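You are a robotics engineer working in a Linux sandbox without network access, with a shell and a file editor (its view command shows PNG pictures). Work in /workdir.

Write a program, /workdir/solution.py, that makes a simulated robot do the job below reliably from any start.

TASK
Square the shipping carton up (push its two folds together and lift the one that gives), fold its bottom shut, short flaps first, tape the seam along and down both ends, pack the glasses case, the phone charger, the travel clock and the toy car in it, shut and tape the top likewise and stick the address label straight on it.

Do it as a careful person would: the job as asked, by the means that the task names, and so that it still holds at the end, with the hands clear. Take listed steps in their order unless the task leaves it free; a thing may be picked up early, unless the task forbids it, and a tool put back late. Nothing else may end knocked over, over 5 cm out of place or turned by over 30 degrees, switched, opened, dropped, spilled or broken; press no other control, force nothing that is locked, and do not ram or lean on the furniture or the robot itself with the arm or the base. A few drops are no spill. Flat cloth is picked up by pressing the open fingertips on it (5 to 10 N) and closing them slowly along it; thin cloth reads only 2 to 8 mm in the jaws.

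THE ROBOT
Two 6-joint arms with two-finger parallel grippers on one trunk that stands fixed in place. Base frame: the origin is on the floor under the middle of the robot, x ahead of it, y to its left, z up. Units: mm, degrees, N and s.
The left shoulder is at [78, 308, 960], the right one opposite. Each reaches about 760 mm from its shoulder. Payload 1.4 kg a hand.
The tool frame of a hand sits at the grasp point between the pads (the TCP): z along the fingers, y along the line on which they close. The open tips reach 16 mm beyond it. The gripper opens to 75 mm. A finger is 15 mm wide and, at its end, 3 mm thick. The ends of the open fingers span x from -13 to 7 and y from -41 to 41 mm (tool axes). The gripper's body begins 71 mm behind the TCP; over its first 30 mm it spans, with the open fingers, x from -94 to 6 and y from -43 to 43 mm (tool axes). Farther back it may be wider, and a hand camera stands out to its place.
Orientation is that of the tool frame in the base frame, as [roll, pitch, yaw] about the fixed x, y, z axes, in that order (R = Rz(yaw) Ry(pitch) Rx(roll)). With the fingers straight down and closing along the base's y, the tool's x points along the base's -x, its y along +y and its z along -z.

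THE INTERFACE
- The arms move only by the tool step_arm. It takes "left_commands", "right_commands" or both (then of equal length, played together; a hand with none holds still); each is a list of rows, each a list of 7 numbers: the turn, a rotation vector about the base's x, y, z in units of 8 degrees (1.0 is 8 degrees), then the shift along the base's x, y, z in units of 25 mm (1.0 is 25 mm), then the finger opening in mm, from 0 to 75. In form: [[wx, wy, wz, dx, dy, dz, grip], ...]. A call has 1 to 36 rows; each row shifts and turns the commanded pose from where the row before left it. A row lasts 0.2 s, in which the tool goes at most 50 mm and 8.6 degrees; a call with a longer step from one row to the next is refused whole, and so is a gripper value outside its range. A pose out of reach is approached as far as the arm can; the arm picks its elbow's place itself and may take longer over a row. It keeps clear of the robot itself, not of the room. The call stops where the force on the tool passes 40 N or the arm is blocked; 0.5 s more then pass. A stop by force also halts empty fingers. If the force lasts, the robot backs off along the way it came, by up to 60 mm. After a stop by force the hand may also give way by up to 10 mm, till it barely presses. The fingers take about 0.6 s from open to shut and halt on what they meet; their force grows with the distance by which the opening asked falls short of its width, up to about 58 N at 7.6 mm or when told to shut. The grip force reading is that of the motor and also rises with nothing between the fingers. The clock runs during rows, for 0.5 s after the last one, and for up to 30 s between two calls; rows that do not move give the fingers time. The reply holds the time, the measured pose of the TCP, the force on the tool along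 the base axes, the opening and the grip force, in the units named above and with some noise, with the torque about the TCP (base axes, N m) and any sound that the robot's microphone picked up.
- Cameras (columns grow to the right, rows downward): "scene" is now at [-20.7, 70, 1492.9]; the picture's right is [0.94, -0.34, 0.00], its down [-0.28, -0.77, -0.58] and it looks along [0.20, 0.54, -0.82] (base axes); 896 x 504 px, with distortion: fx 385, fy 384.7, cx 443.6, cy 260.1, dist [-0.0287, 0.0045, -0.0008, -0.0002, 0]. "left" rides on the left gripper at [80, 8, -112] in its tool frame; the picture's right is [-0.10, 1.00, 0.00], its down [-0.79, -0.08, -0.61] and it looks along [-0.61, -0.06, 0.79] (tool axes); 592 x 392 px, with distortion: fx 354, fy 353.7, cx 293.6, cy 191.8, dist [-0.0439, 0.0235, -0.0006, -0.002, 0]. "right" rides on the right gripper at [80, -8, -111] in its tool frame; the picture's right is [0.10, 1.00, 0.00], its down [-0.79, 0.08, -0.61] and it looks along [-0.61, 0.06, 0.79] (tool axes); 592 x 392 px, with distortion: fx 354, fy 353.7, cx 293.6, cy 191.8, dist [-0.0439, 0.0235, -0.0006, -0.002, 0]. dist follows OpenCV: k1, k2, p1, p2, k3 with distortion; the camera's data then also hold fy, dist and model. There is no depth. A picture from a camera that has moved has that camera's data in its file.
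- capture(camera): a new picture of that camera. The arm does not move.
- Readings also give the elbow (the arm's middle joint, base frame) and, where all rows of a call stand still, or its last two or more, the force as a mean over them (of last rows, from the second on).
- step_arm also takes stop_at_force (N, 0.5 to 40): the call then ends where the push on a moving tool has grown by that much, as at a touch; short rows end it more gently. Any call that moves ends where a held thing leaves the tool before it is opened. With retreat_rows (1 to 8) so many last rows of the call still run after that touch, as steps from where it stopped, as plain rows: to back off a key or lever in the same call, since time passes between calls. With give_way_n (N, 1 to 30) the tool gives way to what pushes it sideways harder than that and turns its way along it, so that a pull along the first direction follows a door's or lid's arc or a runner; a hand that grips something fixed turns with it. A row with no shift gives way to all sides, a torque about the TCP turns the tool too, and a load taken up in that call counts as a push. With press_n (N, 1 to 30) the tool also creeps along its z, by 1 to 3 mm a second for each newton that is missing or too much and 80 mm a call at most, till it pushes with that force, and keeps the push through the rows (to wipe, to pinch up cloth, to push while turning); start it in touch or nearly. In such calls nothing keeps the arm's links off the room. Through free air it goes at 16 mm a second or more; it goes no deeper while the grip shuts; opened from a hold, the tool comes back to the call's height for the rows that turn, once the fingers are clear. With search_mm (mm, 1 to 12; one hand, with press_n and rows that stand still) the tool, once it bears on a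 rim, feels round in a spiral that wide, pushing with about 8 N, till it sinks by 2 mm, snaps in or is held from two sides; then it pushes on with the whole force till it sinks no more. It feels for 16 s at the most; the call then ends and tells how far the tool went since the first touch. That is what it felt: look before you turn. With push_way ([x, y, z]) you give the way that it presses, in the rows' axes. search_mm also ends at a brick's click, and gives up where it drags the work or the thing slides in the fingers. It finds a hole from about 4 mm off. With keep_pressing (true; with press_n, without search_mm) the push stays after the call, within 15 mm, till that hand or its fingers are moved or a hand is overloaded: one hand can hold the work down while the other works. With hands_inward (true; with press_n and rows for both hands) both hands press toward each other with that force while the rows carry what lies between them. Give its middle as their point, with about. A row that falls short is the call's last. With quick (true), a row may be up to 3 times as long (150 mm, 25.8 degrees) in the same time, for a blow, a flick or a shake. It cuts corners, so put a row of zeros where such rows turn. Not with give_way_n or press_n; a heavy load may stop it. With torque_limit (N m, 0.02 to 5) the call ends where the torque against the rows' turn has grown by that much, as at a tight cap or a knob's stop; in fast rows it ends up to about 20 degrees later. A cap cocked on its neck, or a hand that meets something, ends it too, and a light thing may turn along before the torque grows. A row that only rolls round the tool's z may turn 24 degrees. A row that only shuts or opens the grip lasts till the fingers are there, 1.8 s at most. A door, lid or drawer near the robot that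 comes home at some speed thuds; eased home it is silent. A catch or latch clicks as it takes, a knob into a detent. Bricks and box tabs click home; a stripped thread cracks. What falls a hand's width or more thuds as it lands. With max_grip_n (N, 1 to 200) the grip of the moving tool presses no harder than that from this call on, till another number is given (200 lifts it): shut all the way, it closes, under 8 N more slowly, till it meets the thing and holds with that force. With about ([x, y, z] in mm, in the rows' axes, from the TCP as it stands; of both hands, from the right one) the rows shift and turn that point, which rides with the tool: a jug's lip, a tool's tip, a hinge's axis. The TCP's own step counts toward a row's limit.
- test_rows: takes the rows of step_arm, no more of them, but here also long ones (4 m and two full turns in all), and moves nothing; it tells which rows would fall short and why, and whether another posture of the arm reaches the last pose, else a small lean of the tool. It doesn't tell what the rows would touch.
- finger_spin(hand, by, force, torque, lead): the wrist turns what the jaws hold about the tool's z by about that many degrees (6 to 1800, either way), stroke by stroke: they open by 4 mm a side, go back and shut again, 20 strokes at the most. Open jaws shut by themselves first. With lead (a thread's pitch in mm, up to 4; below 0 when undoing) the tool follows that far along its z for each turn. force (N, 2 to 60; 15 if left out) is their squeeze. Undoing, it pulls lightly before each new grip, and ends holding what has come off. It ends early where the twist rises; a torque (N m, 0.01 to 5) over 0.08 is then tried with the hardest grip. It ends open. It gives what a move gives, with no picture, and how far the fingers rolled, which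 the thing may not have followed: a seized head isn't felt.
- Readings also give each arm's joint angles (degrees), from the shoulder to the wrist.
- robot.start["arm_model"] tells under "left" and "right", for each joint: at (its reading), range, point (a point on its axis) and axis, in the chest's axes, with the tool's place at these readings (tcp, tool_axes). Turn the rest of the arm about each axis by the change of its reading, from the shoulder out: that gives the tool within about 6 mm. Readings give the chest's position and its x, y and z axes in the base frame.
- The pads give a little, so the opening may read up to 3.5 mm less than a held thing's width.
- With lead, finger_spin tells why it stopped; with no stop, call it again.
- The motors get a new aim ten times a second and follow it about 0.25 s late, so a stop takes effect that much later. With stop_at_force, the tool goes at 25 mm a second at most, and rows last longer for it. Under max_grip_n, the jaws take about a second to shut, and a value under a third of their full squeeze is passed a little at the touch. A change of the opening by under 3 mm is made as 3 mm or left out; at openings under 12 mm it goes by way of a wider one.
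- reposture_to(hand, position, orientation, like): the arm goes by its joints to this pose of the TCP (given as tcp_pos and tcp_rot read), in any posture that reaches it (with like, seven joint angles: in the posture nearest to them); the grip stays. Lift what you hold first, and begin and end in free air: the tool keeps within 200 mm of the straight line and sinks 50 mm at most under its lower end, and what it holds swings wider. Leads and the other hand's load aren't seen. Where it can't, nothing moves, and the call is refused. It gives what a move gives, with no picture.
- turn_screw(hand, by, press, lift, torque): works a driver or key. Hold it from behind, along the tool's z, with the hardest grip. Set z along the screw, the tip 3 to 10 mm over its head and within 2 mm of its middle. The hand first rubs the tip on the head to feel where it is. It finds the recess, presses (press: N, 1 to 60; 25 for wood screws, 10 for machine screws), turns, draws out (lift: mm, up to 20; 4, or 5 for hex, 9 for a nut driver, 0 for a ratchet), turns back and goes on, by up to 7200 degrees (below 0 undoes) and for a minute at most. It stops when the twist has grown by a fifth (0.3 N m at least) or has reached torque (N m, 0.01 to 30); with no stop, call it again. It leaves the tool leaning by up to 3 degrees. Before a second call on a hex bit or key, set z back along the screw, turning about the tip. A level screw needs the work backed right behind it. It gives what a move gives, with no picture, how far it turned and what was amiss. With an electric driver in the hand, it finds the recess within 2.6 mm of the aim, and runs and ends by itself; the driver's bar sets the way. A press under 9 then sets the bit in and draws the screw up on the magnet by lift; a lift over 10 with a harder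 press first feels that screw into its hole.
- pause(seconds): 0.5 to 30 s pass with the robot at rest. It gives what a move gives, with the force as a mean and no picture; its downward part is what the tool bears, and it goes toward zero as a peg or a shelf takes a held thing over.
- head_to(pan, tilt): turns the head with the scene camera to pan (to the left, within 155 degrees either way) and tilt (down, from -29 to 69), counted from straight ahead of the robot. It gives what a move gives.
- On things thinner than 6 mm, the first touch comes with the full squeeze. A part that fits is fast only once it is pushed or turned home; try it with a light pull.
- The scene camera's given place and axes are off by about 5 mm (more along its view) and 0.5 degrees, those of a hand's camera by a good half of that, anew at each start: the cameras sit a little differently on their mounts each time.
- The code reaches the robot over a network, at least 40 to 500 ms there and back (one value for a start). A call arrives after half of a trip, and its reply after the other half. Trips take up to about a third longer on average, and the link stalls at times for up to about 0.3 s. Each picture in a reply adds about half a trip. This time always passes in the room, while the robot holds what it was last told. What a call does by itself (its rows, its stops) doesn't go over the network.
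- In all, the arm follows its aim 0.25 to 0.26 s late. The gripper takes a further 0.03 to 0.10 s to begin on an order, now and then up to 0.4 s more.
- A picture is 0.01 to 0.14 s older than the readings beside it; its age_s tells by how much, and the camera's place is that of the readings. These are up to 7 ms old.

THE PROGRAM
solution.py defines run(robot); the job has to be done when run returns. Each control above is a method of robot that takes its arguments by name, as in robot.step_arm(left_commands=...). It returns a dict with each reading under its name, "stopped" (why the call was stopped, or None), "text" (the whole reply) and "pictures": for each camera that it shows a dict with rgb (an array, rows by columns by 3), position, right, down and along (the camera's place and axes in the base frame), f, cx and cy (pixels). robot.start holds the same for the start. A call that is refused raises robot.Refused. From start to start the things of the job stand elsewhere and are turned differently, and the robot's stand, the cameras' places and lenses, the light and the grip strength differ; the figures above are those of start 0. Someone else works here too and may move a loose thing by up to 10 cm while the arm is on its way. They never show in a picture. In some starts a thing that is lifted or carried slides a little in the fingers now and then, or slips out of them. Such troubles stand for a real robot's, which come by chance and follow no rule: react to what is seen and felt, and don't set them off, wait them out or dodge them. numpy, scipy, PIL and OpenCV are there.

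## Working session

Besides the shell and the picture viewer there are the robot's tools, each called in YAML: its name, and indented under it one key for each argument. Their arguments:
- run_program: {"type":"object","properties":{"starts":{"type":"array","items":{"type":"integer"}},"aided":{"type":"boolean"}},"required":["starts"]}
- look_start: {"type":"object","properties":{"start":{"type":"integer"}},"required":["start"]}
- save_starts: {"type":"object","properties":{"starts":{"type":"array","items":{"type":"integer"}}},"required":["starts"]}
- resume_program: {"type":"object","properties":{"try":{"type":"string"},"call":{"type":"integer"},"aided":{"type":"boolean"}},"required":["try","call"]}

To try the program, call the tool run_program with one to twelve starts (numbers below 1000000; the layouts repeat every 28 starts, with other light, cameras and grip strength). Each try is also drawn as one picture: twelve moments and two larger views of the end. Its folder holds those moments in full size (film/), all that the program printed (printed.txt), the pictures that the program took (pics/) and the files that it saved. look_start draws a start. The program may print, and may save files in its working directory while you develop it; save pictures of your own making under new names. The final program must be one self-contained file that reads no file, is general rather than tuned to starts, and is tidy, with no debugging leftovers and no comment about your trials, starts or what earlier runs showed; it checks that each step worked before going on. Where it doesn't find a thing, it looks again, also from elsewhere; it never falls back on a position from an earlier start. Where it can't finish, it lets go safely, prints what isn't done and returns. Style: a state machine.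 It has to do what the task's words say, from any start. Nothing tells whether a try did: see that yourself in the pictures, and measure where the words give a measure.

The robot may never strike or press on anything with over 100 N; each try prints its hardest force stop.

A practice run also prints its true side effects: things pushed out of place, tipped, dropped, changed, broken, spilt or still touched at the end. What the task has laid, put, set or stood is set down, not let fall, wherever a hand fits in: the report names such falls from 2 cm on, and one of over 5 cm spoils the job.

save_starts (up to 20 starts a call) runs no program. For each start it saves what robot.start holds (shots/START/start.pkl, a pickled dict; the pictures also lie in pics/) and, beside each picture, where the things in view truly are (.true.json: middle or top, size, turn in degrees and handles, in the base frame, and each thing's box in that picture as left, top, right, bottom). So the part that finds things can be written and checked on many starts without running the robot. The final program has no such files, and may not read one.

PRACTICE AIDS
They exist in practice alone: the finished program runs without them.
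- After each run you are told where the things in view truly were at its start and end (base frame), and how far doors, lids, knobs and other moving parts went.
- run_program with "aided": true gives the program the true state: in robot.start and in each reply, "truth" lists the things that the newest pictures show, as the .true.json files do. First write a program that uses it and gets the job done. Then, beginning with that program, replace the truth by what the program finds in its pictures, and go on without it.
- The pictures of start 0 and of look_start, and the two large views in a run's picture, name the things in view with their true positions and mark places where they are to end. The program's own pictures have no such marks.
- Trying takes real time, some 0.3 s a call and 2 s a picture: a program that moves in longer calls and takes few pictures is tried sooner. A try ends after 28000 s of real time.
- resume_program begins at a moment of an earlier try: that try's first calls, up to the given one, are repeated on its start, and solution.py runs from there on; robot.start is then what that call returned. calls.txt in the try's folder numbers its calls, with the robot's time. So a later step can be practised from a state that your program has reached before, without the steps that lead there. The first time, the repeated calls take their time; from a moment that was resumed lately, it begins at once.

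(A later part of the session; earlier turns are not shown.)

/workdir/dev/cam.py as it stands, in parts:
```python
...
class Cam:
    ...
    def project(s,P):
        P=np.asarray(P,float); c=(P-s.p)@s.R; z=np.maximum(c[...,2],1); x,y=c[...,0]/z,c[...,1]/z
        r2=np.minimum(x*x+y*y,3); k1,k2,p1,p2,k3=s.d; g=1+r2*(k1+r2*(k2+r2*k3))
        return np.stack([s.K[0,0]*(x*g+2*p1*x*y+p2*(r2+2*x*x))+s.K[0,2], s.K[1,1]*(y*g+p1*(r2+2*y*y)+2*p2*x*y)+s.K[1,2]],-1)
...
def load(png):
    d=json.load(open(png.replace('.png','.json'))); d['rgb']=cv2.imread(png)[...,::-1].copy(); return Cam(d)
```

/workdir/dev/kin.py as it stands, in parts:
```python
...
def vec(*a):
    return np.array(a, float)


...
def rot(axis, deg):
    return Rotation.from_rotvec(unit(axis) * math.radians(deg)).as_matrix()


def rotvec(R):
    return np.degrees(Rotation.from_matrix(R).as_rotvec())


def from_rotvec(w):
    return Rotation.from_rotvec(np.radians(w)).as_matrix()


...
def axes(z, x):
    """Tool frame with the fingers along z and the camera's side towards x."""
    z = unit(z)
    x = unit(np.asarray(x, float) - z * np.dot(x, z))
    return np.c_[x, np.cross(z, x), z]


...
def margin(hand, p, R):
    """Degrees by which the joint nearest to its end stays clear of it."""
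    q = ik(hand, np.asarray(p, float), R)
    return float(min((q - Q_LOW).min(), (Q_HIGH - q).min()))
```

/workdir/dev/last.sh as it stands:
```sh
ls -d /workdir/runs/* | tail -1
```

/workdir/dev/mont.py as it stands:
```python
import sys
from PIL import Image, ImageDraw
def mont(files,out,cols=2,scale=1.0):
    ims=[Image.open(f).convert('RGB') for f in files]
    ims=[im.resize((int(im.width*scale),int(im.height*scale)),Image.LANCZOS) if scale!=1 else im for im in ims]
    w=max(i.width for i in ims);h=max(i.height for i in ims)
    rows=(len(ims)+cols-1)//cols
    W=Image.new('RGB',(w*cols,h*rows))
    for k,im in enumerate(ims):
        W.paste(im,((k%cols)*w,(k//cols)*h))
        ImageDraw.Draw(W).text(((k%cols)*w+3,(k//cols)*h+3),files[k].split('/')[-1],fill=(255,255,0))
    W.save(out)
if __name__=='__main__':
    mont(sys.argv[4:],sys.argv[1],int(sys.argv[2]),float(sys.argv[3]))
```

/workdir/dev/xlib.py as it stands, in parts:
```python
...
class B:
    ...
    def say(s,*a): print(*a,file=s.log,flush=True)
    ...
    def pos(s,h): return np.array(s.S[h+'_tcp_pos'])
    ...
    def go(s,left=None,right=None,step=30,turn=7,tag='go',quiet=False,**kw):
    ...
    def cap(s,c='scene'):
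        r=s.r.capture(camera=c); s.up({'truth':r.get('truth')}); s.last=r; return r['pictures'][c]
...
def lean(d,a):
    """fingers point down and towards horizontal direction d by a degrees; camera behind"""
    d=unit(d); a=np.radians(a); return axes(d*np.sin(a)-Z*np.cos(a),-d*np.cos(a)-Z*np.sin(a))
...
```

```bash
cd /workdir; R=$(sh dev/last.sh); cut -c1-130 $R/log.txt; ls $R/pics | grep png | tr '\n' ' '
```

```text
go t 4.5 
    l [460.3 389.3 787. ] e [3.8 1.8 7. ] [ 0.7 -0.5  0.2] F [1.1 0.8 0.5] w 60.1 q [ -14.4   42.1   91.    51.1   71.1 -104.1]
    r [466.5 -44.1 786.9] e [2.4 1.9 8. ] [-0.2 -0.7 -0.3] F [0.5 1.6 1.6] w 60.1 q [ 27.6  47.1  83.8  34.   63.9 -59.8]
touchL t 8.7 stopped in row 11 (left hand): the force on the tool changed by as much as was asked; the commanded pose now lies on 
    l [459.4 388.6 760. ] e [ 2.9  1.1 25. ] [ 0.7 -0.3  0.1] F [0.3 0.6 1.9] w 60.1 q [ -14.4   45.3   92.3   46.8   71.1 -104.1]
touchR t 12.1 stopped in row 12 (right hand): the force on the tool changed by as much as was asked; the commanded pose now lies o
    r [469.6 -41.2 758.6] e [ 5.5  4.8 24.7] [ 0.2 -1.4 -0.2] F [0.4 0.  3.4] w 60.1 q [ 27.7  50.5  84.9  28.7  64.  -59.7]
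down t 14.5 
    l [459.8 388.2 760. ] e [ 0.4 -0.4  2. ] [ 0.  -0.  -0.1] F [ 0.8 -0.2  0. ] w 60.1 q [ -14.3   45.3   92.3   46.7   71.1 -104
    r [469.5 -41.1 758.6] e [-0.1  0.1  2. ] [0. 0. 0.] F [-0.3 -0.9  2.7] w 60.1 q [ 27.7  50.5  84.9  28.6  64.  -59.7]
[0.68, 0.4, 0.73] [-0.4, -0.68, 2.55]
down t 16.1 
    l [460.7 388.9 759.9] e [1.3 0.3 3.9] [ 0.  -0.3 -0. ] F [-0.1  0.1 -0.2] w 60.1 q [ -14.4   45.3   92.4   46.5   71.1 -104.1]
    r [469.7 -41.3 758.5] e [ 0.1 -0.1  3.9] [0. 0. 0.] F [ 0.2 -0.8  3. ] w 60.1 q [ 27.7  50.5  84.9  28.6  64.  -59.7]
[0.76, 0.13, 0.94] [-0.22, -1.12, 2.65]
down t 17.6 
    l [461.8 389.4 759.7] e [2.4 0.8 5.7] [ 0.1 -0.6 -0. ] F [0.1 0.2 0.4] w 60.1 q [ -14.4   45.3   92.4   46.1   71.1 -104.1]
    r [469.6 -41.2 758.4] e [0.  0.  5.8] [0. 0. 0.] F [0.4 0.3 3.6] w 60.1 q [ 27.7  50.5  84.9  28.6  64.  -59.7]
[0.23, 0.02, 0.55] [-0.16, -1.12, 2.58]
down t 19.2 
    l [462.1 389.4 759.4] e [2.7 0.8 7.4] [ 0.1 -0.7  0. ] F [ 0.4 -0.1  1.4] w 60.1 q [ -14.4   45.3   92.4   46.    71.1 -104.1]
    r [469.6 -41.2 758.4] e [0.  0.  7.8] [0. 0. 0.] F [-0.3  0.   2.9] w 60.1 q [ 27.7  50.5  84.9  28.6  64.  -59.7]
[-0.12, -0.13, 2.14] [0.14, -0.48, 2.18]
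down t 20.8 
    l [462.3 389.3 759.3] e [2.9 0.7 9.3] [ 0.1 -0.7 -0.1] F [-1.4 -0.5  2.8] w 60.1 q [ -14.4   45.3   92.4   45.9   71.1 -104.1]
    r [469.5 -41.1 758.3] e [-0.1  0.1  9.7] [0. 0. 0.] F [-1.4 -0.9  2. ] w 60.1 q [ 27.7  50.5  84.9  28.6  64.  -59.7]
[-0.23, -0.27, 2.66] [-0.88, -1.09, 2.66]
up t 21.8 
    l [461.8 388.6 760.1] e [2.4 0.  0.1] [ 0.1 -0.5 -0.1] F [1.9 1.1 1.4] w 60.1 q [ -14.3   45.2   92.4   46.2   71.1 -104. ]
    r [469.7 -41.2 758.7] e [0.1 0.  0.1] [0. 0. 0.] F [0.3 0.6 2.1] w 60.1 q [ 27.7  50.5  84.9  28.6  64.  -59.7]
in t 23.2 
    l [461.8 386.3 760.3] e [2.3 5.7 0.3] [ 0.2 -0.6  0.3] F [1.1 0.4 0.8] w 60.1 q [ -14.    45.    92.8   45.7   71.2 -103.3]
    r [470.5 -34.  761.6] e [ 1.  -0.8  3. ] [ 0.3 -0.4  0.1] F [-2.  -0.8  0.5] w 60.1 q [ 28.4  50.6  84.1  28.7  64.  -59.2]
   CARTON ktf=0.0 kw=178.0 ftf=0.0 lbf=0.0 ltf=0.0 lw=2.0 rbf=-0.0 rtf=-0.0 rw=2.0 {'centre': [459.0, 247.0, 742.0], 'yaw': -89.0,
in t 25.0 
    l [462.5 382.5 760.2] e [2.8 9.9 0.2] [ 1.2 -0.4  0.8] F [1.3 1.9 1.1] w 60.1 q [ -13.    44.6   93.4   44.8   72.1 -101.8]
    r [469.9 -26.3 761.3] e [ 0.6 -1.1  2.7] [ 0.4 -0.3  0.1] F [-1.8 -1.9 -0.2] w 60.1 q [ 29.2  51.2  83.1  28.7  64.2 -58.2]
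   CARTON ktf=0.0 kw=178.0 ftf=0.0 lbf=0.0 ltf=0.0 lw=2.0 rbf=-0.0 rtf=-0.0 rw=2.0 {'centre': [459.0, 248.0, 742.0], 'yaw': -89.0,
in t 26.8 
    l [462.6 377.2 760.1] e [ 2.8 12.6  0.1] [ 1.9 -0.5  0.9] F [1.5 3.3 1.5] w 60.1 q [ -12.    44.2   94.2   43.9   72.7 -100.6]
    r [470.1 -21.1 761. ] e [ 0.9 -3.9  2.4] [ 0.  -0.3 -0.1] F [-2.4 -1.3  0.7] w 60.1 q [ 29.9  51.8  81.8  29.2  64.7 -57.5]
   CARTON ktf=0.0 kw=178.0 ftf=0.0 lbf=0.0 ltf=0.0 lw=2.0 rbf=-0.0 rtf=-0.0 rw=2.0 {'centre': [461.0, 252.0, 742.0], 'yaw': -90.0,
in t 28.6 
    l [462.6 375.1 760.2] e [ 2.6 18.5  0.2] [ 2.6 -0.6  1.4] F [2.  4.1 2.6] w 60.1 q [-11.4  43.9  94.8  43.1  73.3 -99.3]
    r [470.1 -21.1 761.3] e [  1.1 -11.9   2.7] [-1.3 -0.  -0.5] F [-2.3 -4.2  1.6] w 60.1 q [ 30.3  52.3  80.6  30.6  65.9 -56.9]
   CARTON ktf=0.0 kw=178.0 fbf=0.0 ftf=0.0 lbf=0.0 ltf=0.0 lw=2.0 rbf=-0.0 rtf=-0.0 rw=2.0 {'centre': [461.0, 252.0, 742.0], 'yaw'
lift 5 t 31.2 
    r [466.5 -22.6 763.2] e [ -2.5 -14.   -8.5] [-2.   1.  -0.5] F [-0.3 -1.1 -0.1] w 60.1 q [ 30.4  52.2  79.9  32.6  66.  -56.8]
   CARTON ktf=0.0 kw=178.0 fbf=0.0 ftf=0.0 lbf=0.0 ltf=0.0 lw=2.0 rbf=-0.0 rtf=-0.0 rw=2.0 {'centre': [461.0, 250.0, 742.0], 'yaw'
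lift 10 t 33.0 
    r [465.9 -17.5 770.6] e [ -3.1 -10.6 -14. ] [-2.   1.1 -0.4] F [-0.3  0.  -1.2] w 60.1 q [ 30.9  51.9  78.6  34.2  66.1 -56.4]
   CARTON kbf=0.0 ktf=0.0 kw=178.0 ftf=0.0 lbf=0.0 ltf=0.0 lw=2.0 rbf=-0.0 rtf=-0.0 rw=2.0 {'centre': [461.0, 245.0, 742.0], 'yaw'
lift 20 t 35.4 
    r [467.7  -6.1 797. ] e [ -1.2  -5.9 -12.9] [-1.3  0.5 -0.2] F [-0.7 -0.9 -0.9] w 60.1 q [ 31.8  50.1  75.7  37.6  66.  -55.5]
   CARTON kbf=0.0 ktf=0.0 kw=178.0 ftf=0.0 lbf=0.0 ltf=0.0 lw=2.0 rbf=-0.0 rtf=-0.0 rw=2.0 {'centre': [461.0, 241.0, 742.0], 'yaw'
lift 35 t 38.2 
    r [468.2  14.5 833.4] e [ -0.4  -3.4 -11.2] [-0.8  0.7 -0. ] F [-1.  -0.3 -1. ] w 60.1 q [ 33.7  49.9  67.6  45.   66.  -53.6]
   CARTON kbf=0.0 ktf=0.0 kw=178.0 fbf=0.0 ftf=0.0 lbf=0.0 ltf=0.0 lw=2.0 rbf=-0.0 rtf=-0.0 rw=2.0 {'centre': [461.0, 241.0, 742.0
lift 50 t 41.0 
    r [469.   43.2 876.9] e [ 0.9 -1.2  3.4] [ 0.5 -0.2  0.2] F [-3.7 -2.  -0.4] w 60.1 q [ 36.1  50.7  56.6  52.6  66.2 -51. ]
   CARTON ktf=0.0 kw=178.0 fbf=0.0 ftf=0.0 lbf=0.0 ltf=0.0 lw=2.0 rbf=-0.0 rtf=-0.0 rw=2.0 {'centre': [461.0, 241.0, 742.0], 'yaw'
lift 70 t 44.4 
    r [469.6  89.2 905.3] e [ 2.3 -0.3  5.7] [ 0.7 -0.5  0.2] F [-1.6 -0.9 -1. ] w 60.1 q [ 40.1  64.4  24.4  69.1  67.6 -47. ]
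   CARTON kbf=0.0 ktf=0.0 kw=178.0 fbf=0.0 ftf=0.0 lbf=0.0 ltf=0.0 lw=2.0 rtf=-0.0 rw=2.0 {'centre': [461.0, 241.0, 742.0], 'yaw':
  !! margin right [466.4 140.8 908.6] -36.2 [ 44.4  70.5 -17.2  73.   69.5 -42.6]
lift 90 t 46.0 
    r [468.1  94.4 904. ] e [  1.7 -46.4  -4.6] [ 0.7 -0.4  0.1] F [-0.8 -1.7 -0.3] w 60.1 q [ 40.7  67.8  18.   72.1  67.8 -46.4]
   CARTON kbf=0.0 ktf=0.0 kw=178.0 fbf=0.0 ftf=0.0 lbf=0.0 ltf=0.0 lw=2.0 rbf=-0.0 rtf=-0.0 rw=2.0 {'centre': [461.0, 241.0, 742.0
  !! margin right [465.5 192.1 899.6] -66.4 [ 48.   72.6 -47.4  69.8  70.9 -39.1]
lift 110 t 47.6 
    r [466.2  97.8 902.4] e [  0.7 -94.3   2.8] [ 0.7 -0.4  0.2] F [-1.3 -1.6 -0.9] w 60.1 q [ 41.1  68.3  17.2  72.2  67.9 -46. ]
   CARTON kbf=0.0 ktf=0.0 kw=178.0 fbf=0.0 ftf=0.0 lbf=0.0 ltf=0.0 lw=2.0 rbf=-0.0 rtf=-0.0 rw=2.0 {'centre': [461.0, 241.0, 742.0
go t 51.8 
    r [467.9 -51.2 892.6] e [ -0.2 -93.3  -7. ] [-0.8  0.6 -0.3] F [ 3.2  1.1 -0.3] w 60.1 q [ 26.8  39.1  72.5  53.7  64.2 -60.5]
   CARTON kw=178.0 fbf=0.0 ftf=0.0 lbf=0.0 ltf=0.0 lw=2.0 rtf=-0.0 rw=2.0 {'centre': [461.0, 240.0, 742.0], 'yaw': -91.0, 'tilt': 
go t 57.6 
    l [457.8 386.7 953.9] e [-1.6  0.1 -6.1] [0.5 0.8 0. ] F [-1.6 -0.6 -1.4] w 60.1 q [ -13.9   33.5   65.9   85.3   71.8 -103.4]
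   CARTON kbf=0.0 ktf=0.0 kw=178.0 lw=2.0 rbf=-0.0 rtf=-0.0 rw=2.0 {'centre': [461.0, 240.0, 742.0], 'yaw': -90.0, 'tilt': 0}
   CARTON kbf=0.0 ktf=0.0 kw=178.0 lw=2.0 rbf=-0.0 rtf=-0.0 rw=2.0 {'centre': [461.0, 240.0, 742.0], 'yaw': -90.0, 'tilt': 0}
000_left.png 000_right.png 000_scene.png 002_left.png 003_right.png 005_scene.png 009_left.png 010_right.png 020_scene.png 022_scene.png 024_scene.png 026_scene.png 027_left.png 028_right.png 030_scene.png 032_scene.png 034_scene.png 036_scene.png 038_scene.png 040_scene.png 042_scene.png 044_scene.png 046_scene.png 049_scene.png 052_scene.png 
```

```bash
cd /workdir; R=$(sh dev/last.sh); grep stopped $R/log.txt | head -1; P=$R/pics; python3 dev/mont.py pics/m.png 2 1 $P/009_left.png $P/010_right.png $P/027_left.png $P/028_right.png $P/026_scene.png $P/032_scene.png
```

```text
touchL t 8.7 stopped in row 11 (left hand): the force on the tool changed by as much as was asked; the commanded pose now lies on the row's line, as far along as the tool got stopped in row 11 (left hand): the force on the tool changed by as much as was asked; the commanded pose now lies on the row's line, as far along as the tool got
```

View /workdir/pics/m.png

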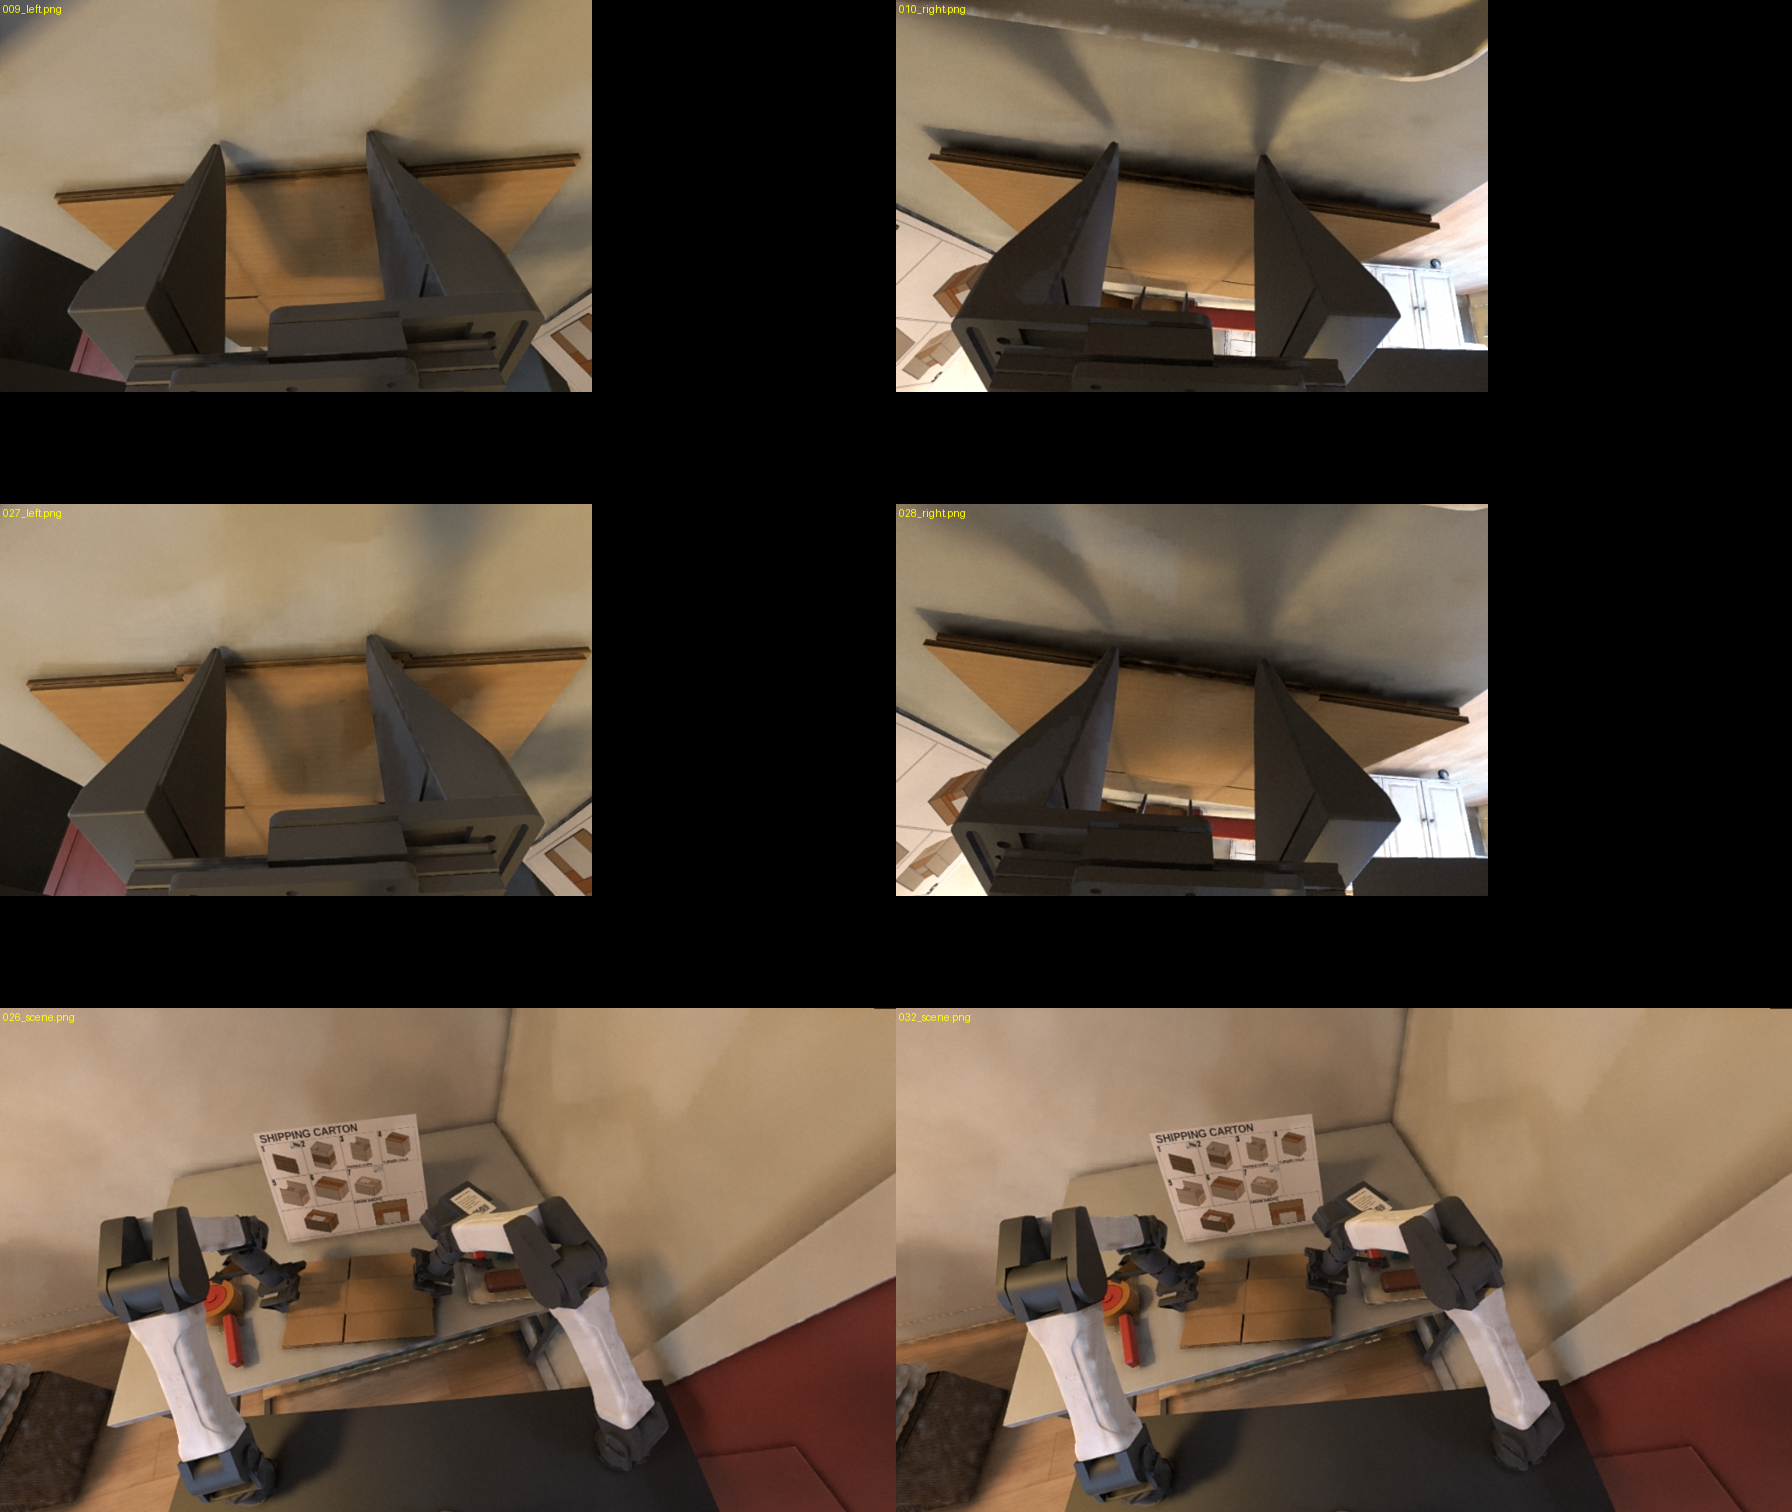

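```bash
cd /workdir
python3 - <<'EOF'
import sys; sys.path.insert(0,'dev')
from cam import *
from kin import *
G=vec(485,282,0); u=rot(Z,-5)@X; v=rot(Z,-5)@Y
ims=[]
for n,z in (('013',794),('015',794),('020',794),('023',794),('023',744),('028',785)):
    c=load(f'runs/004_start10/pics/{n}_left.png')
    res=0.55
    us=np.arange(-180,200,res); vs=np.arange(100,-110,-res)
    P=G+us[None,:,None]*u+vs[:,None,None]*v+Z*z
    uv=c.project(P).astype(np.float32); im=cv2.remap(c.rgb,uv[...,0],uv[...,1],cv2.INTER_CUBIC)
    im=np.clip(255*(im/255.)**0.7,0,255).astype(np.uint8)
    for a in range(-150,200,50): cv2.line(im,(int((a+180)/res),0),(int((a+180)/res),999),(0,255,255),1); cv2.putText(im,str(a),(int((a+180)/res)+2,12),0,.4,(0,255,255))
    for a in range(-100,100,50): cv2.line(im,(0,int((100-a)/res)),(999,int((100-a)/res)),(0,255,255),1); cv2.putText(im,str(a),(2,int((100-a)/res)-2),0,.4,(0,255,255))
    ims.append(im)
cv2.imwrite('pics/m.png',np.vstack([np.hstack(ims[i:i+2]) for i in (0,2,4)])[...,::-1])
EOF
```

```text
(no output)
```

View /workdir/pics/m.png

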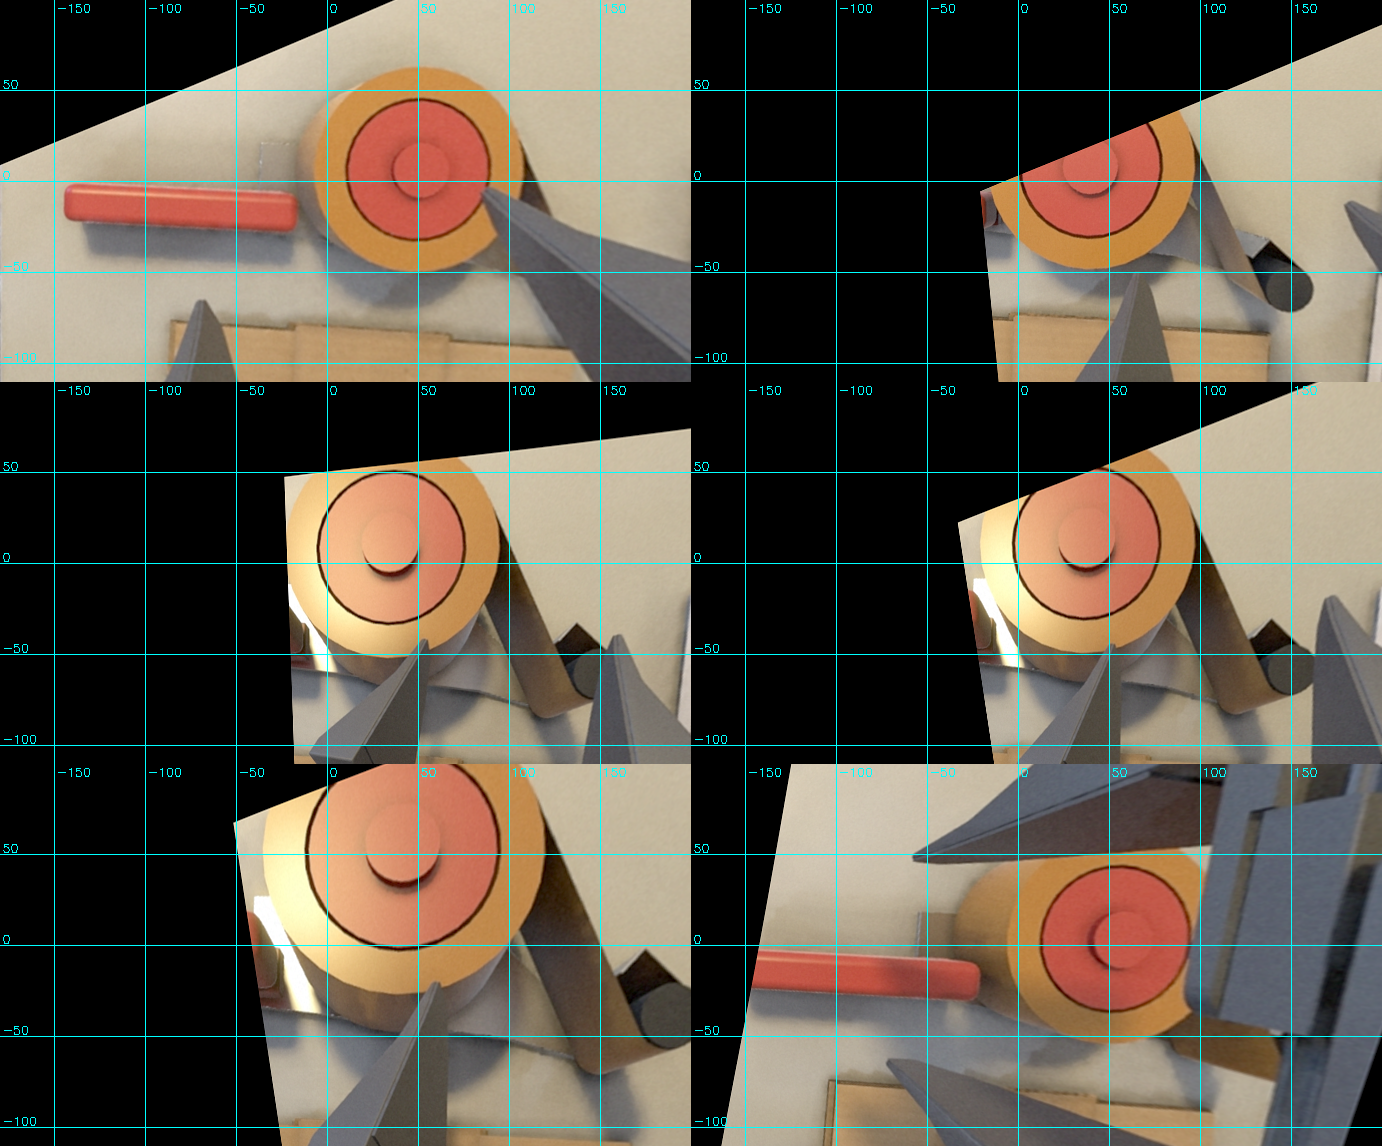

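```bash
cd /workdir
cat >> dev/xlib.py <<'EOF'
def settle(b,tol=1.5,tries=3,**T):
    """correct the command until the readings are at the targets"""
    for i in range(tries):
        way={}
        for h,(p,R) in T.items():
            e=np.array(p)-b.pos(h); w=rotvec(R@b.R(h).T)
            if np.linalg.norm(e)>tol or np.linalg.norm(w)>0.8: way[h]=[(b.cmd[h][0]+e,from_rotvec(w)@b.cmd[h][1])]
        if not way: break
        b.go(quiet=True,**way)
    for h,(p,R) in T.items(): b.say('  settled',h,i,b.pos(h)-p,rotvec(b.R(h)@R.T),'off',b.cmd[h][0]-p,rotvec(b.cmd[h][1]@R.T),'F',np.array(b.S[h+'_force']),'w',b.S[h+'_width'])
EOF
cat > solution.py <<'EOF'
import sys; sys.path.insert(0,'/workdir/dev')
from xlib import *
GU=-70
def gunpose(roller,beta,t=Y):
    # travel t, handle leaning beta towards it
    b=np.radians(beta); u=-(Z*np.cos(b)+t*np.sin(b)); v=-(t*np.cos(b)-Z*np.sin(b)); w=np.cross(u,v)
    return np.array(roller)+u*(GU-143)+v*35, axes(-w,-u)
def run(robot):
    b=B(robot)
    G=vec(485,282,767); u=rot(Z,-5)@X; v=rot(Z,-5)@Y
    R=axes(-Z,-rot(Z,-6)@X); p=G+u*GU-v*17
    RR=lean(X+Y*.5,20)
    b.go(left=[(p+Z*150,R,60),(p+Z*50,R)],right=[(vec(420,-160,850),RR,0),(vec(420,-160,790),RR)])
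    settle(b,left=(p+Z*50,R)); b.cap('left')
    b.go(left=[(b.cmd['left'][0]-Z*50,)],right=[(vec(420,-160,745),)],step=10); settle(b,left=(p,R)); b.cap('left')
    b.go(left=[(None,None,0)]*4,tag='grip'); b.cap('left')
    b.go(left=[(p+Z*120,R)],step=10,tag='lift'); b.cap('left'); b.cap(); b.say(b.T.get('red tape gun'))
    P=gunpose([520,-100,860],75)
    b.go(left=[(p+Z*200,R),(vec(500,150,990),lean(X,45)),(vec(520,120,990),lean(X,90)),P],step=15,turn=5,tag='upright'); settle(b,left=P); b.cap('left'); b.cap(); b.say(b.T.get('red tape gun'))
    off=b.cmd['left'][0]-P[0]; offR=b.cmd['left'][1]@P[1].T
    def at(r,beta): 
        p,R=gunpose(r,beta); return p+off,offR@R
    b.go(left=[at([520,-100,735],75)],step=5,tag='down'); b.cap('left'); b.cap(); b.say(b.T.get('red tape gun'))
    b.go(left=[at([520,0,735],75)],step=5,tag='roll'); b.cap('left'); b.cap()
    b.go(left=[at([520,80,735],75)],step=5,tag='roll'); b.cap('left'); b.cap()
    b.go(left=[at([520,80,820],75)],step=5,tag='up'); b.cap('left'); b.cap()
    b.go(left=[at([520,80,900],75)],step=5,tag='up'); b.cap('left'); b.cap()
    b.say([t for t in b.T.values() if 'tape' in t['name']])
EOF
```

```text
(no output)
```

run_program:
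  starts: [10]
  aided: true

```text
start 10: the program ran to its end; ended at 51 s after 35 calls; force stops 0; side effects: lp carton back bottom is still touched; lp gun is still touched; picture: runs/008_start10/film.png
truly, at the start (base frame, mm): glasses case middle [438.0, -317.0, 762.0], turned -81.0 degrees; shipping carton inside top [457.0, 83.0, 818.0], turned -96.0 degrees; phone charger middle [338.0, -251.0, 758.0], turned -87.0 degrees; travel clock middle [344.0, -327.0, 772.0], turned -78.0 degrees; toy car middle [354.0, -404.0, 763.0], turned -80.0 degrees; address label middle [580.0, -325.0, 815.0], turned -82.0 degrees; lost property tray middle [392.0, -323.0, 747.0], turned -83.0 degrees; shipping carton back bottom flap middle [398.0, -61.0, 751.0], turned to 0.0 degrees (shut 90.0, open 0.0); shipping carton front bottom flap middle [413.0, 88.0, 742.0], turned to 0.0 degrees (shut 90.0, open 0.0); shipping carton left bottom flap middle [421.0, 122.0, 748.0], turned to 0.0 degrees (shut 90.0, open 0.0); shipping carton right bottom flap middle [398.0, -97.0, 744.0], turned to -0.0 degrees (shut 90.0, open 0.0); shipping carton right wall middle [482.0, -106.0, 744.0], turned to 2.0 degrees (shut 90.0, open 0.0); shipping carton back wall middle [486.0, -71.0, 751.0], turned to 178.0 degrees (shut 90.0, open 0.0); shipping carton left wall middle [505.0, 114.0, 748.0], turned to 2.0 degrees (shut 90.0, open 0.0); label feeder middle [606.0, -322.0, 777.0], turned -82.0 degrees; shipping carton right top flap middle [567.0, -114.0, 744.0], turned to -0.0 degrees (shut 90.0, open 0.0)
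truly, at the end (base frame, mm): glasses case middle [438.0, -317.0, 762.0], turned -81.0 degrees; shipping carton inside top [457.0, 81.0, 822.0], turned -96.0 degrees; phone charger middle [338.0, -251.0, 758.0], turned -87.0 degrees; travel clock middle [344.0, -327.0, 772.0], turned -78.0 degrees; toy car middle [354.0, -404.0, 763.0], turned -80.0 degrees; address label middle [580.0, -325.0, 815.0], turned -82.0 degrees; shipping carton right bottom flap middle [398.0, -97.0, 742.0], turned to 0.2 degrees (shut 90.0, open 0.0); shipping carton right wall middle [483.0, -106.0, 742.0], turned to 2.0 degrees (shut 90.0, open 0.0); red tape gun middle [529.0, 58.0, 1061.0], turned -95.0 degrees; shipping carton back bottom flap middle [398.0, -62.0, 749.0], turned to 0.2 degrees (shut 90.0, open 0.0); shipping carton back wall middle [486.0, -71.0, 750.0], turned to 178.0 degrees (shut 90.0, open 0.0); shipping carton right top flap middle [567.0, -114.0, 742.0], turned to -0.0 degrees (shut 90.0, open 0.0); lost property tray middle [392.0, -323.0, 747.0], turned -83.0 degrees; shipping carton back top flap middle [575.0, -80.0, 750.0], turned to 0.0 degrees (shut 90.0, open 0.0); label feeder middle [606.0, -322.0, 777.0], turned -82.0 degrees; shipping carton front bottom flap middle [413.0, 88.0, 746.0], turned to 0.0 degrees (shut 90.0, open 0.0)
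truly, parts that move: shipping carton back bottom flap turns from 90 (shut) to 0 (open) degrees: 0 at the start, 0 to 0.2 on the way, 0.2 at the end; shipping carton front bottom flap turns from 90 (shut) to 0 (open) degrees: 0 at the start, 0 to 0 on the way, 0 at the end; shipping carton left bottom flap turns from 90 (shut) to 0 (open) degrees: 0 at the start, 0 to 0 on the way, 0 at the end; shipping carton right bottom flap turns from 90 (shut) to 0 (open) degrees: -0 at the start, -0 to 0.2 on the way, 0.2 at the end; shipping carton right wall turns from 90 (shut) to 0 (open) degrees: 2 at the start, 2 to 2 on the way, 2 at the end; shipping carton back wall turns from 90 (shut) to 0 (open) degrees: 178 at the start, 178 to 178 on the way, 178 at the end; shipping carton left wall turns from 90 (shut) to 0 (open) degrees: 2 at the start, 2 to 2 on the way, 2 at the end; shipping carton right top flap turns from 90 (shut) to 0 (open) degrees: -0 at the start, -0 to -0 on the way, -0 at the end
```

```bash
cd /workdir; R=$(sh dev/last.sh); cut -c1-200 $R/log.txt; cat > dev/crop.py <<'EOF'
# usage: crop.py run cam out x0 y0 x1 y1 scale cols [first last step]
import sys,glob,cv2,numpy as np
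a=sys.argv; fs=sorted(glob.glob(f'{a[1]}/pics/*_{a[2]}.png'))[1:]
x0,y0,x1,y1=map(int,a[4:8]); sc=float(a[8]); cols=int(a[9])
if len(a)>10: fs=fs[slice(*[int(x) for x in a[10:]])]
ims=[]
for f in fs:
    im=cv2.imread(f)[y0:y1,x0:x1]; im=cv2.resize(im,None,fx=sc,fy=sc,interpolation=cv2.INTER_CUBIC if sc>1 else cv2.INTER_AREA)
    im=np.clip(255*(im/255.)**0.75,0,255).astype(np.uint8)
    cv2.putText(im,f.split('/')[-1][:3],(3,14),0,.5,(0,255,255)); ims.append(im)
while len(ims)%cols: ims.append(ims[0]*0)
cv2.imwrite(a[3],np.vstack([np.hstack(ims[i:i+cols]) for i in range(0,len(ims),cols)]))
EOF
python3 dev/crop.py $R scene pics/m.png 200 80 560 360 1.3 3 1 9
```

```text
go t 3.6 
    l [415.  270.2 823.1] e [ 1.2 -1.   6.1] [ 0.2 -0.6  0.2] F [-1.9 -0.1  0.9] w 60.0 q [ 5.  35.1 95.1 49.2 90.3 -0.8]
    r [ 425.6 -159.9  796. ] e [5.6 0.1 6. ] [ 0.1 -1.  -0.8] F [ 0.2 -0.2  1.5] w 0.0 q [ 20.9  28.9 112.7  17.5  88.6  -4.7]
  settled left 2 [-1.2  0.6 -1.8] [-0.2  0.3  0. ] off [ 1.1  1.  -2.9] [-0.4  0.1 -0.1] F [-3.   0.   0.7] w 60.0
go t 8.9 
    l [417.1 271.4 769.8] e [ 2.3 -0.8  5.7] [ 0.1 -0.5  0.1] F [-0.7  0.   1. ] w 60.0 q [ 4.6 41.6 97.7 40.3 89.8 -1.4]
    r [ 424.1 -160.5  764.9] e [ 4.1 -0.5 19.9] [-0.  -0.8 -0.7] F [-4.1 -2.9 12.2] w 0.0 q [ 20.9  33.3 114.5  11.6  88.6  -4.8]
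  settled left 1 [ 0.  -0.5 -0.6] [-0.1  0.  -0.2] off [-2.3  0.8 -5.7] [-0.1  0.5 -0.1] F [0.5 0.4 0.7] w 60.0
grip t 12.3 
    l [413.3 270.9 765.7] e [ 1.8 -1.   4.4] [ 0.1 -0.5 -0.1] F [-0.6 -0.9  4.4] w 21.9 q [ 4.9 41.9 98.5 39.6 90.  -1.3]
lift t 16.1 
    l [401.5 271.9 870.3] e [-12.3   0.7 -16.7] [ 0.3  4.1 -0.3] F [ 0.5  0.2 -6.2] w 21.9 q [ 4.9 32.7 88.4 63.  90.  -1.4]
{'name': 'red tape gun', 'centre': [475.0, 286.0, 867.0], 'size': [307.0, 125.0, 58.0], 'yaw': -4.0, 'tilt': 5, 'foot_top_z': [825.0, 910.0], 'handles': [[381.0, 275.0, 875.0]]}
upright t 28.3 
    l [515.7  99.2 913.9] e [ -4.3   2.5 -35. ] [ 6.6  6.8 -0.4] F [-1.7  2.3 -2. ] w 21.9 q [  39.9   41.8  126.8  -69.8  129.5 -106. ]
  settled left 2 [ 1.4 -0.7  4.6] [-0.6 -0.6  0.3] off [ 0.2  1.3 45.4] [-8.2 -7.5  0. ] F [ 1.8 -1.1 -6.8] w 21.9
{'name': 'red tape gun', 'centre': [526.0, 26.0, 939.0], 'size': [307.0, 125.0, 58.0], 'yaw': -94.0, 'tilt': 88, 'foot_top_z': [838.0, 1040.0], 'handles': [[532.0, 121.0, 947.0]]}
  !! margin left [520.2  97.9 869.3] -12.8 [  39.9   64.   117.  -100.8  130.  -103.1]
down t 35.1 
    l [518.7  98.  924.3] e [-1.5  0.1 55. ] [7.1 6.9 0.2] F [-0.4  0.6 -2.9] w 21.9 q [  40.    46.1  124.8  -81.7  130.3 -104.4]
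{'name': 'red tape gun', 'centre': [523.0, 29.0, 911.0], 'size': [307.0, 125.0, 58.0], 'yaw': -94.0, 'tilt': 88, 'foot_top_z': [812.0, 1011.0], 'handles': [[530.0, 123.0, 918.0]]}
  !! margin left [520.2 197.9 869.3] -23.1 [  26.5   62.   130.7 -111.1  116.8 -100.6]
roll t 37.7 
    l [521.  114.4 915.7] e [  0.8 -83.5  46.4] [7.1 8.2 0.5] F [ 1.  -0.9 -4.7] w 21.9 q [  38.    46.   126.7  -81.9  128.7 -103.4]
  !! margin left [520.2 277.9 869.3] -28.6 [  12.8   62.   136.9 -116.6  103.3  -98.6]
roll t 40.3 
    l [521.  132.1 917.3] e [   0.8 -145.8   48. ] [6.6 8.9 0.3] F [ 1.  -1.1 -6.9] w 21.9 q [  35.7   43.9  129.8  -82.   126.3 -102.5]
  !! margin left [520.2 277.9 954.3] -13.2 [  12.8   38.8  144.6 -101.2  103.3  -98.6]
up t 45.2 
    l [521.9 133.2 998.7] e [   1.7 -144.7   44.4] [6.7 9.2 0.4] F [-1.1  0.4 -5.9] w 21.9 q [  35.5   26.4  130.2  -64.5  126.1 -102.4]
up t 50.1 
    l [ 525.8  130.7 1074.9] e [   5.6 -147.2   40.6] [6.8 9.4 0.3] F [-0.8  0.5 -5.6] w 21.9 q [  35.5   14.5  123.7  -46.   126.1 -102.4]
[{'name': 'red tape gun', 'centre': [529.0, 58.0, 1061.0], 'size': [307.0, 125.0, 58.0], 'yaw': -95.0, 'tilt': 86, 'foot_top_z': [961.0, 1160.0], 'handles': [[535.0, 153.0, 1067.0]]}]
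```

View /workdir/pics/m.png

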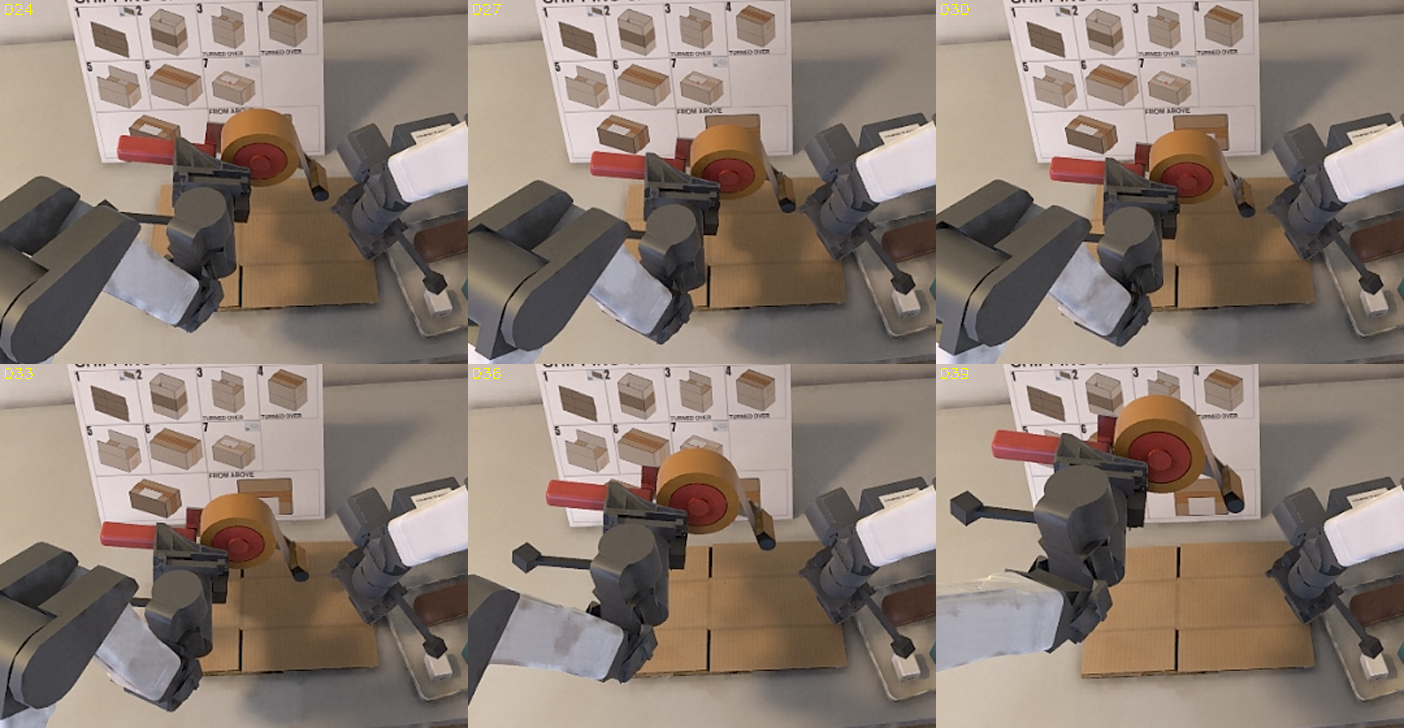

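```bash
cd /workdir
cat > dev/k1.py <<'EOF'
import sys; sys.path.insert(0,'/workdir/dev')
from kin import *
def pose(roller,beta,tau,t,sg,GU=-70):
    tr=rot(Z,tau)@X; b=np.radians(beta); u=-(Z*np.cos(b)+tr*np.sin(b)); v=-(tr*np.cos(b)-Z*np.sin(b)); w=np.cross(u,v)
    t=np.radians(t); z=-w*np.cos(t)+u*np.sin(t)
    return np.array(roller)+u*(GU-143)+v*35, axes(z,-sg*u)
def rng(c,tau,t,sg,s,z,h):
    tr=rot(Z,tau)@X
    ok=[b for b in range(-60,181,5) if margin(h,*pose(vec(*c,z)+tr*s,b,tau,t,sg))>3]
    out=[];
    for b in ok:
        if out and out[-1][1]==b-5: out[-1][1]=b
        else: out.append([b,b])
    return out
if __name__=='__main__':
  for c in [(480,50)]:
   for sg in (1,-1):
    for t in (0,40,-30):
        for tau in range(0,360,30):
            r=[rng(c,tau,t,sg,s,z,'left') for s,z in ((-123,801),(0,854),(123,801))]
            if r[1] and (r[0] or r[2]): print(c,'sg',sg,'t',t,'tau',tau,r)
EOF
python3 dev/k1.py
```

```text
(480, 50) sg 1 t 0 tau 0 [[[70, 140]], [[70, 100], [140, 180]], []]
(480, 50) sg 1 t 0 tau 30 [[], [[70, 145]], [[70, 90]]]
(480, 50) sg 1 t 0 tau 60 [[], [[70, 80]], [[70, 105]]]
(480, 50) sg 1 t 40 tau 0 [[[15, 30]], [[-55, 10]], [[-60, -5]]]
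(480, 50) sg 1 t 40 tau 60 [[[80, 85]], [[85, 90]], []]
(480, 50) sg 1 t 40 tau 90 [[[65, 70]], [[75, 80]], [[80, 80]]]
(480, 50) sg 1 t 40 tau 120 [[[15, 75]], [[0, 70]], [[-20, 30], [45, 45]]]
(480, 50) sg 1 t 40 tau 150 [[[35, 85]], [[30, 80]], [[15, 95]]]
(480, 50) sg 1 t 40 tau 330 [[[-60, -10]], [[-60, -20]], [[-60, -25]]]
(480, 50) sg 1 t -30 tau 0 [[[95, 180]], [[60, 180]], [[30, 30]]]
(480, 50) sg 1 t -30 tau 30 [[[115, 180]], [[65, 180]], [[55, 180]]]
(480, 50) sg 1 t -30 tau 60 [[[110, 180]], [[95, 180]], [[90, 180]]]
(480, 50) sg 1 t -30 tau 90 [[[-60, -50], [95, 180]], [[100, 180]], [[150, 180]]]
(480, 50) sg 1 t -30 tau 120 [[[125, 180]], [[-60, -50], [105, 180]], [[105, 180]]]
(480, 50) sg 1 t -30 tau 330 [[[85, 125]], [[60, 105]], []]
(480, 50) sg -1 t 0 tau 0 [[[-25, 110]], [[-50, 50]], [[-50, 15]]]
(480, 50) sg -1 t 0 tau 30 [[[-40, 110]], [[-55, 110]], [[-45, 50]]]
(480, 50) sg -1 t 0 tau 60 [[[-60, 65]], [[-60, 100]], [[-50, 110]]]
(480, 50) sg -1 t 0 tau 90 [[[-35, 60]], [[-60, 70]], [[-60, 55]]]
(480, 50) sg -1 t 0 tau 120 [[[0, 65]], [[-30, 65]], [[-60, 40]]]
(480, 50) sg -1 t 40 tau 0 [[[-50, 20]], [[-60, 0]], [[-60, -10]]]
(480, 50) sg -1 t 40 tau 30 [[[-60, 60]], [[-60, 20]], [[-60, 5]]]
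(480, 50) sg -1 t 40 tau 60 [[[-35, 90]], [[-60, 95]], [[-60, 50]]]
(480, 50) sg -1 t 40 tau 90 [[[5, 80]], [[-10, 85]], [[-50, 85]]]
(480, 50) sg -1 t 40 tau 120 [[[20, 70]], [[5, 70]], [[-15, 55]]]
(480, 50) sg -1 t 40 tau 330 [[], [[-20, -20]], [[-60, -20]]]
(480, 50) sg -1 t -30 tau 0 [[[75, 175]], [[45, 105], [135, 180]], []]
(480, 50) sg -1 t -30 tau 30 [[[110, 125]], [[50, 130]], [[40, 90]]]
(480, 50) sg -1 t -30 tau 60 [[], [[110, 115]], [[85, 120]]]
(480, 50) sg -1 t -30 tau 90 [[[-55, -30]], [[-60, -55]], []]
(480, 50) sg -1 t -30 tau 120 [[[115, 160]], [[-60, -35], [100, 115], [160, 180]], []]
```

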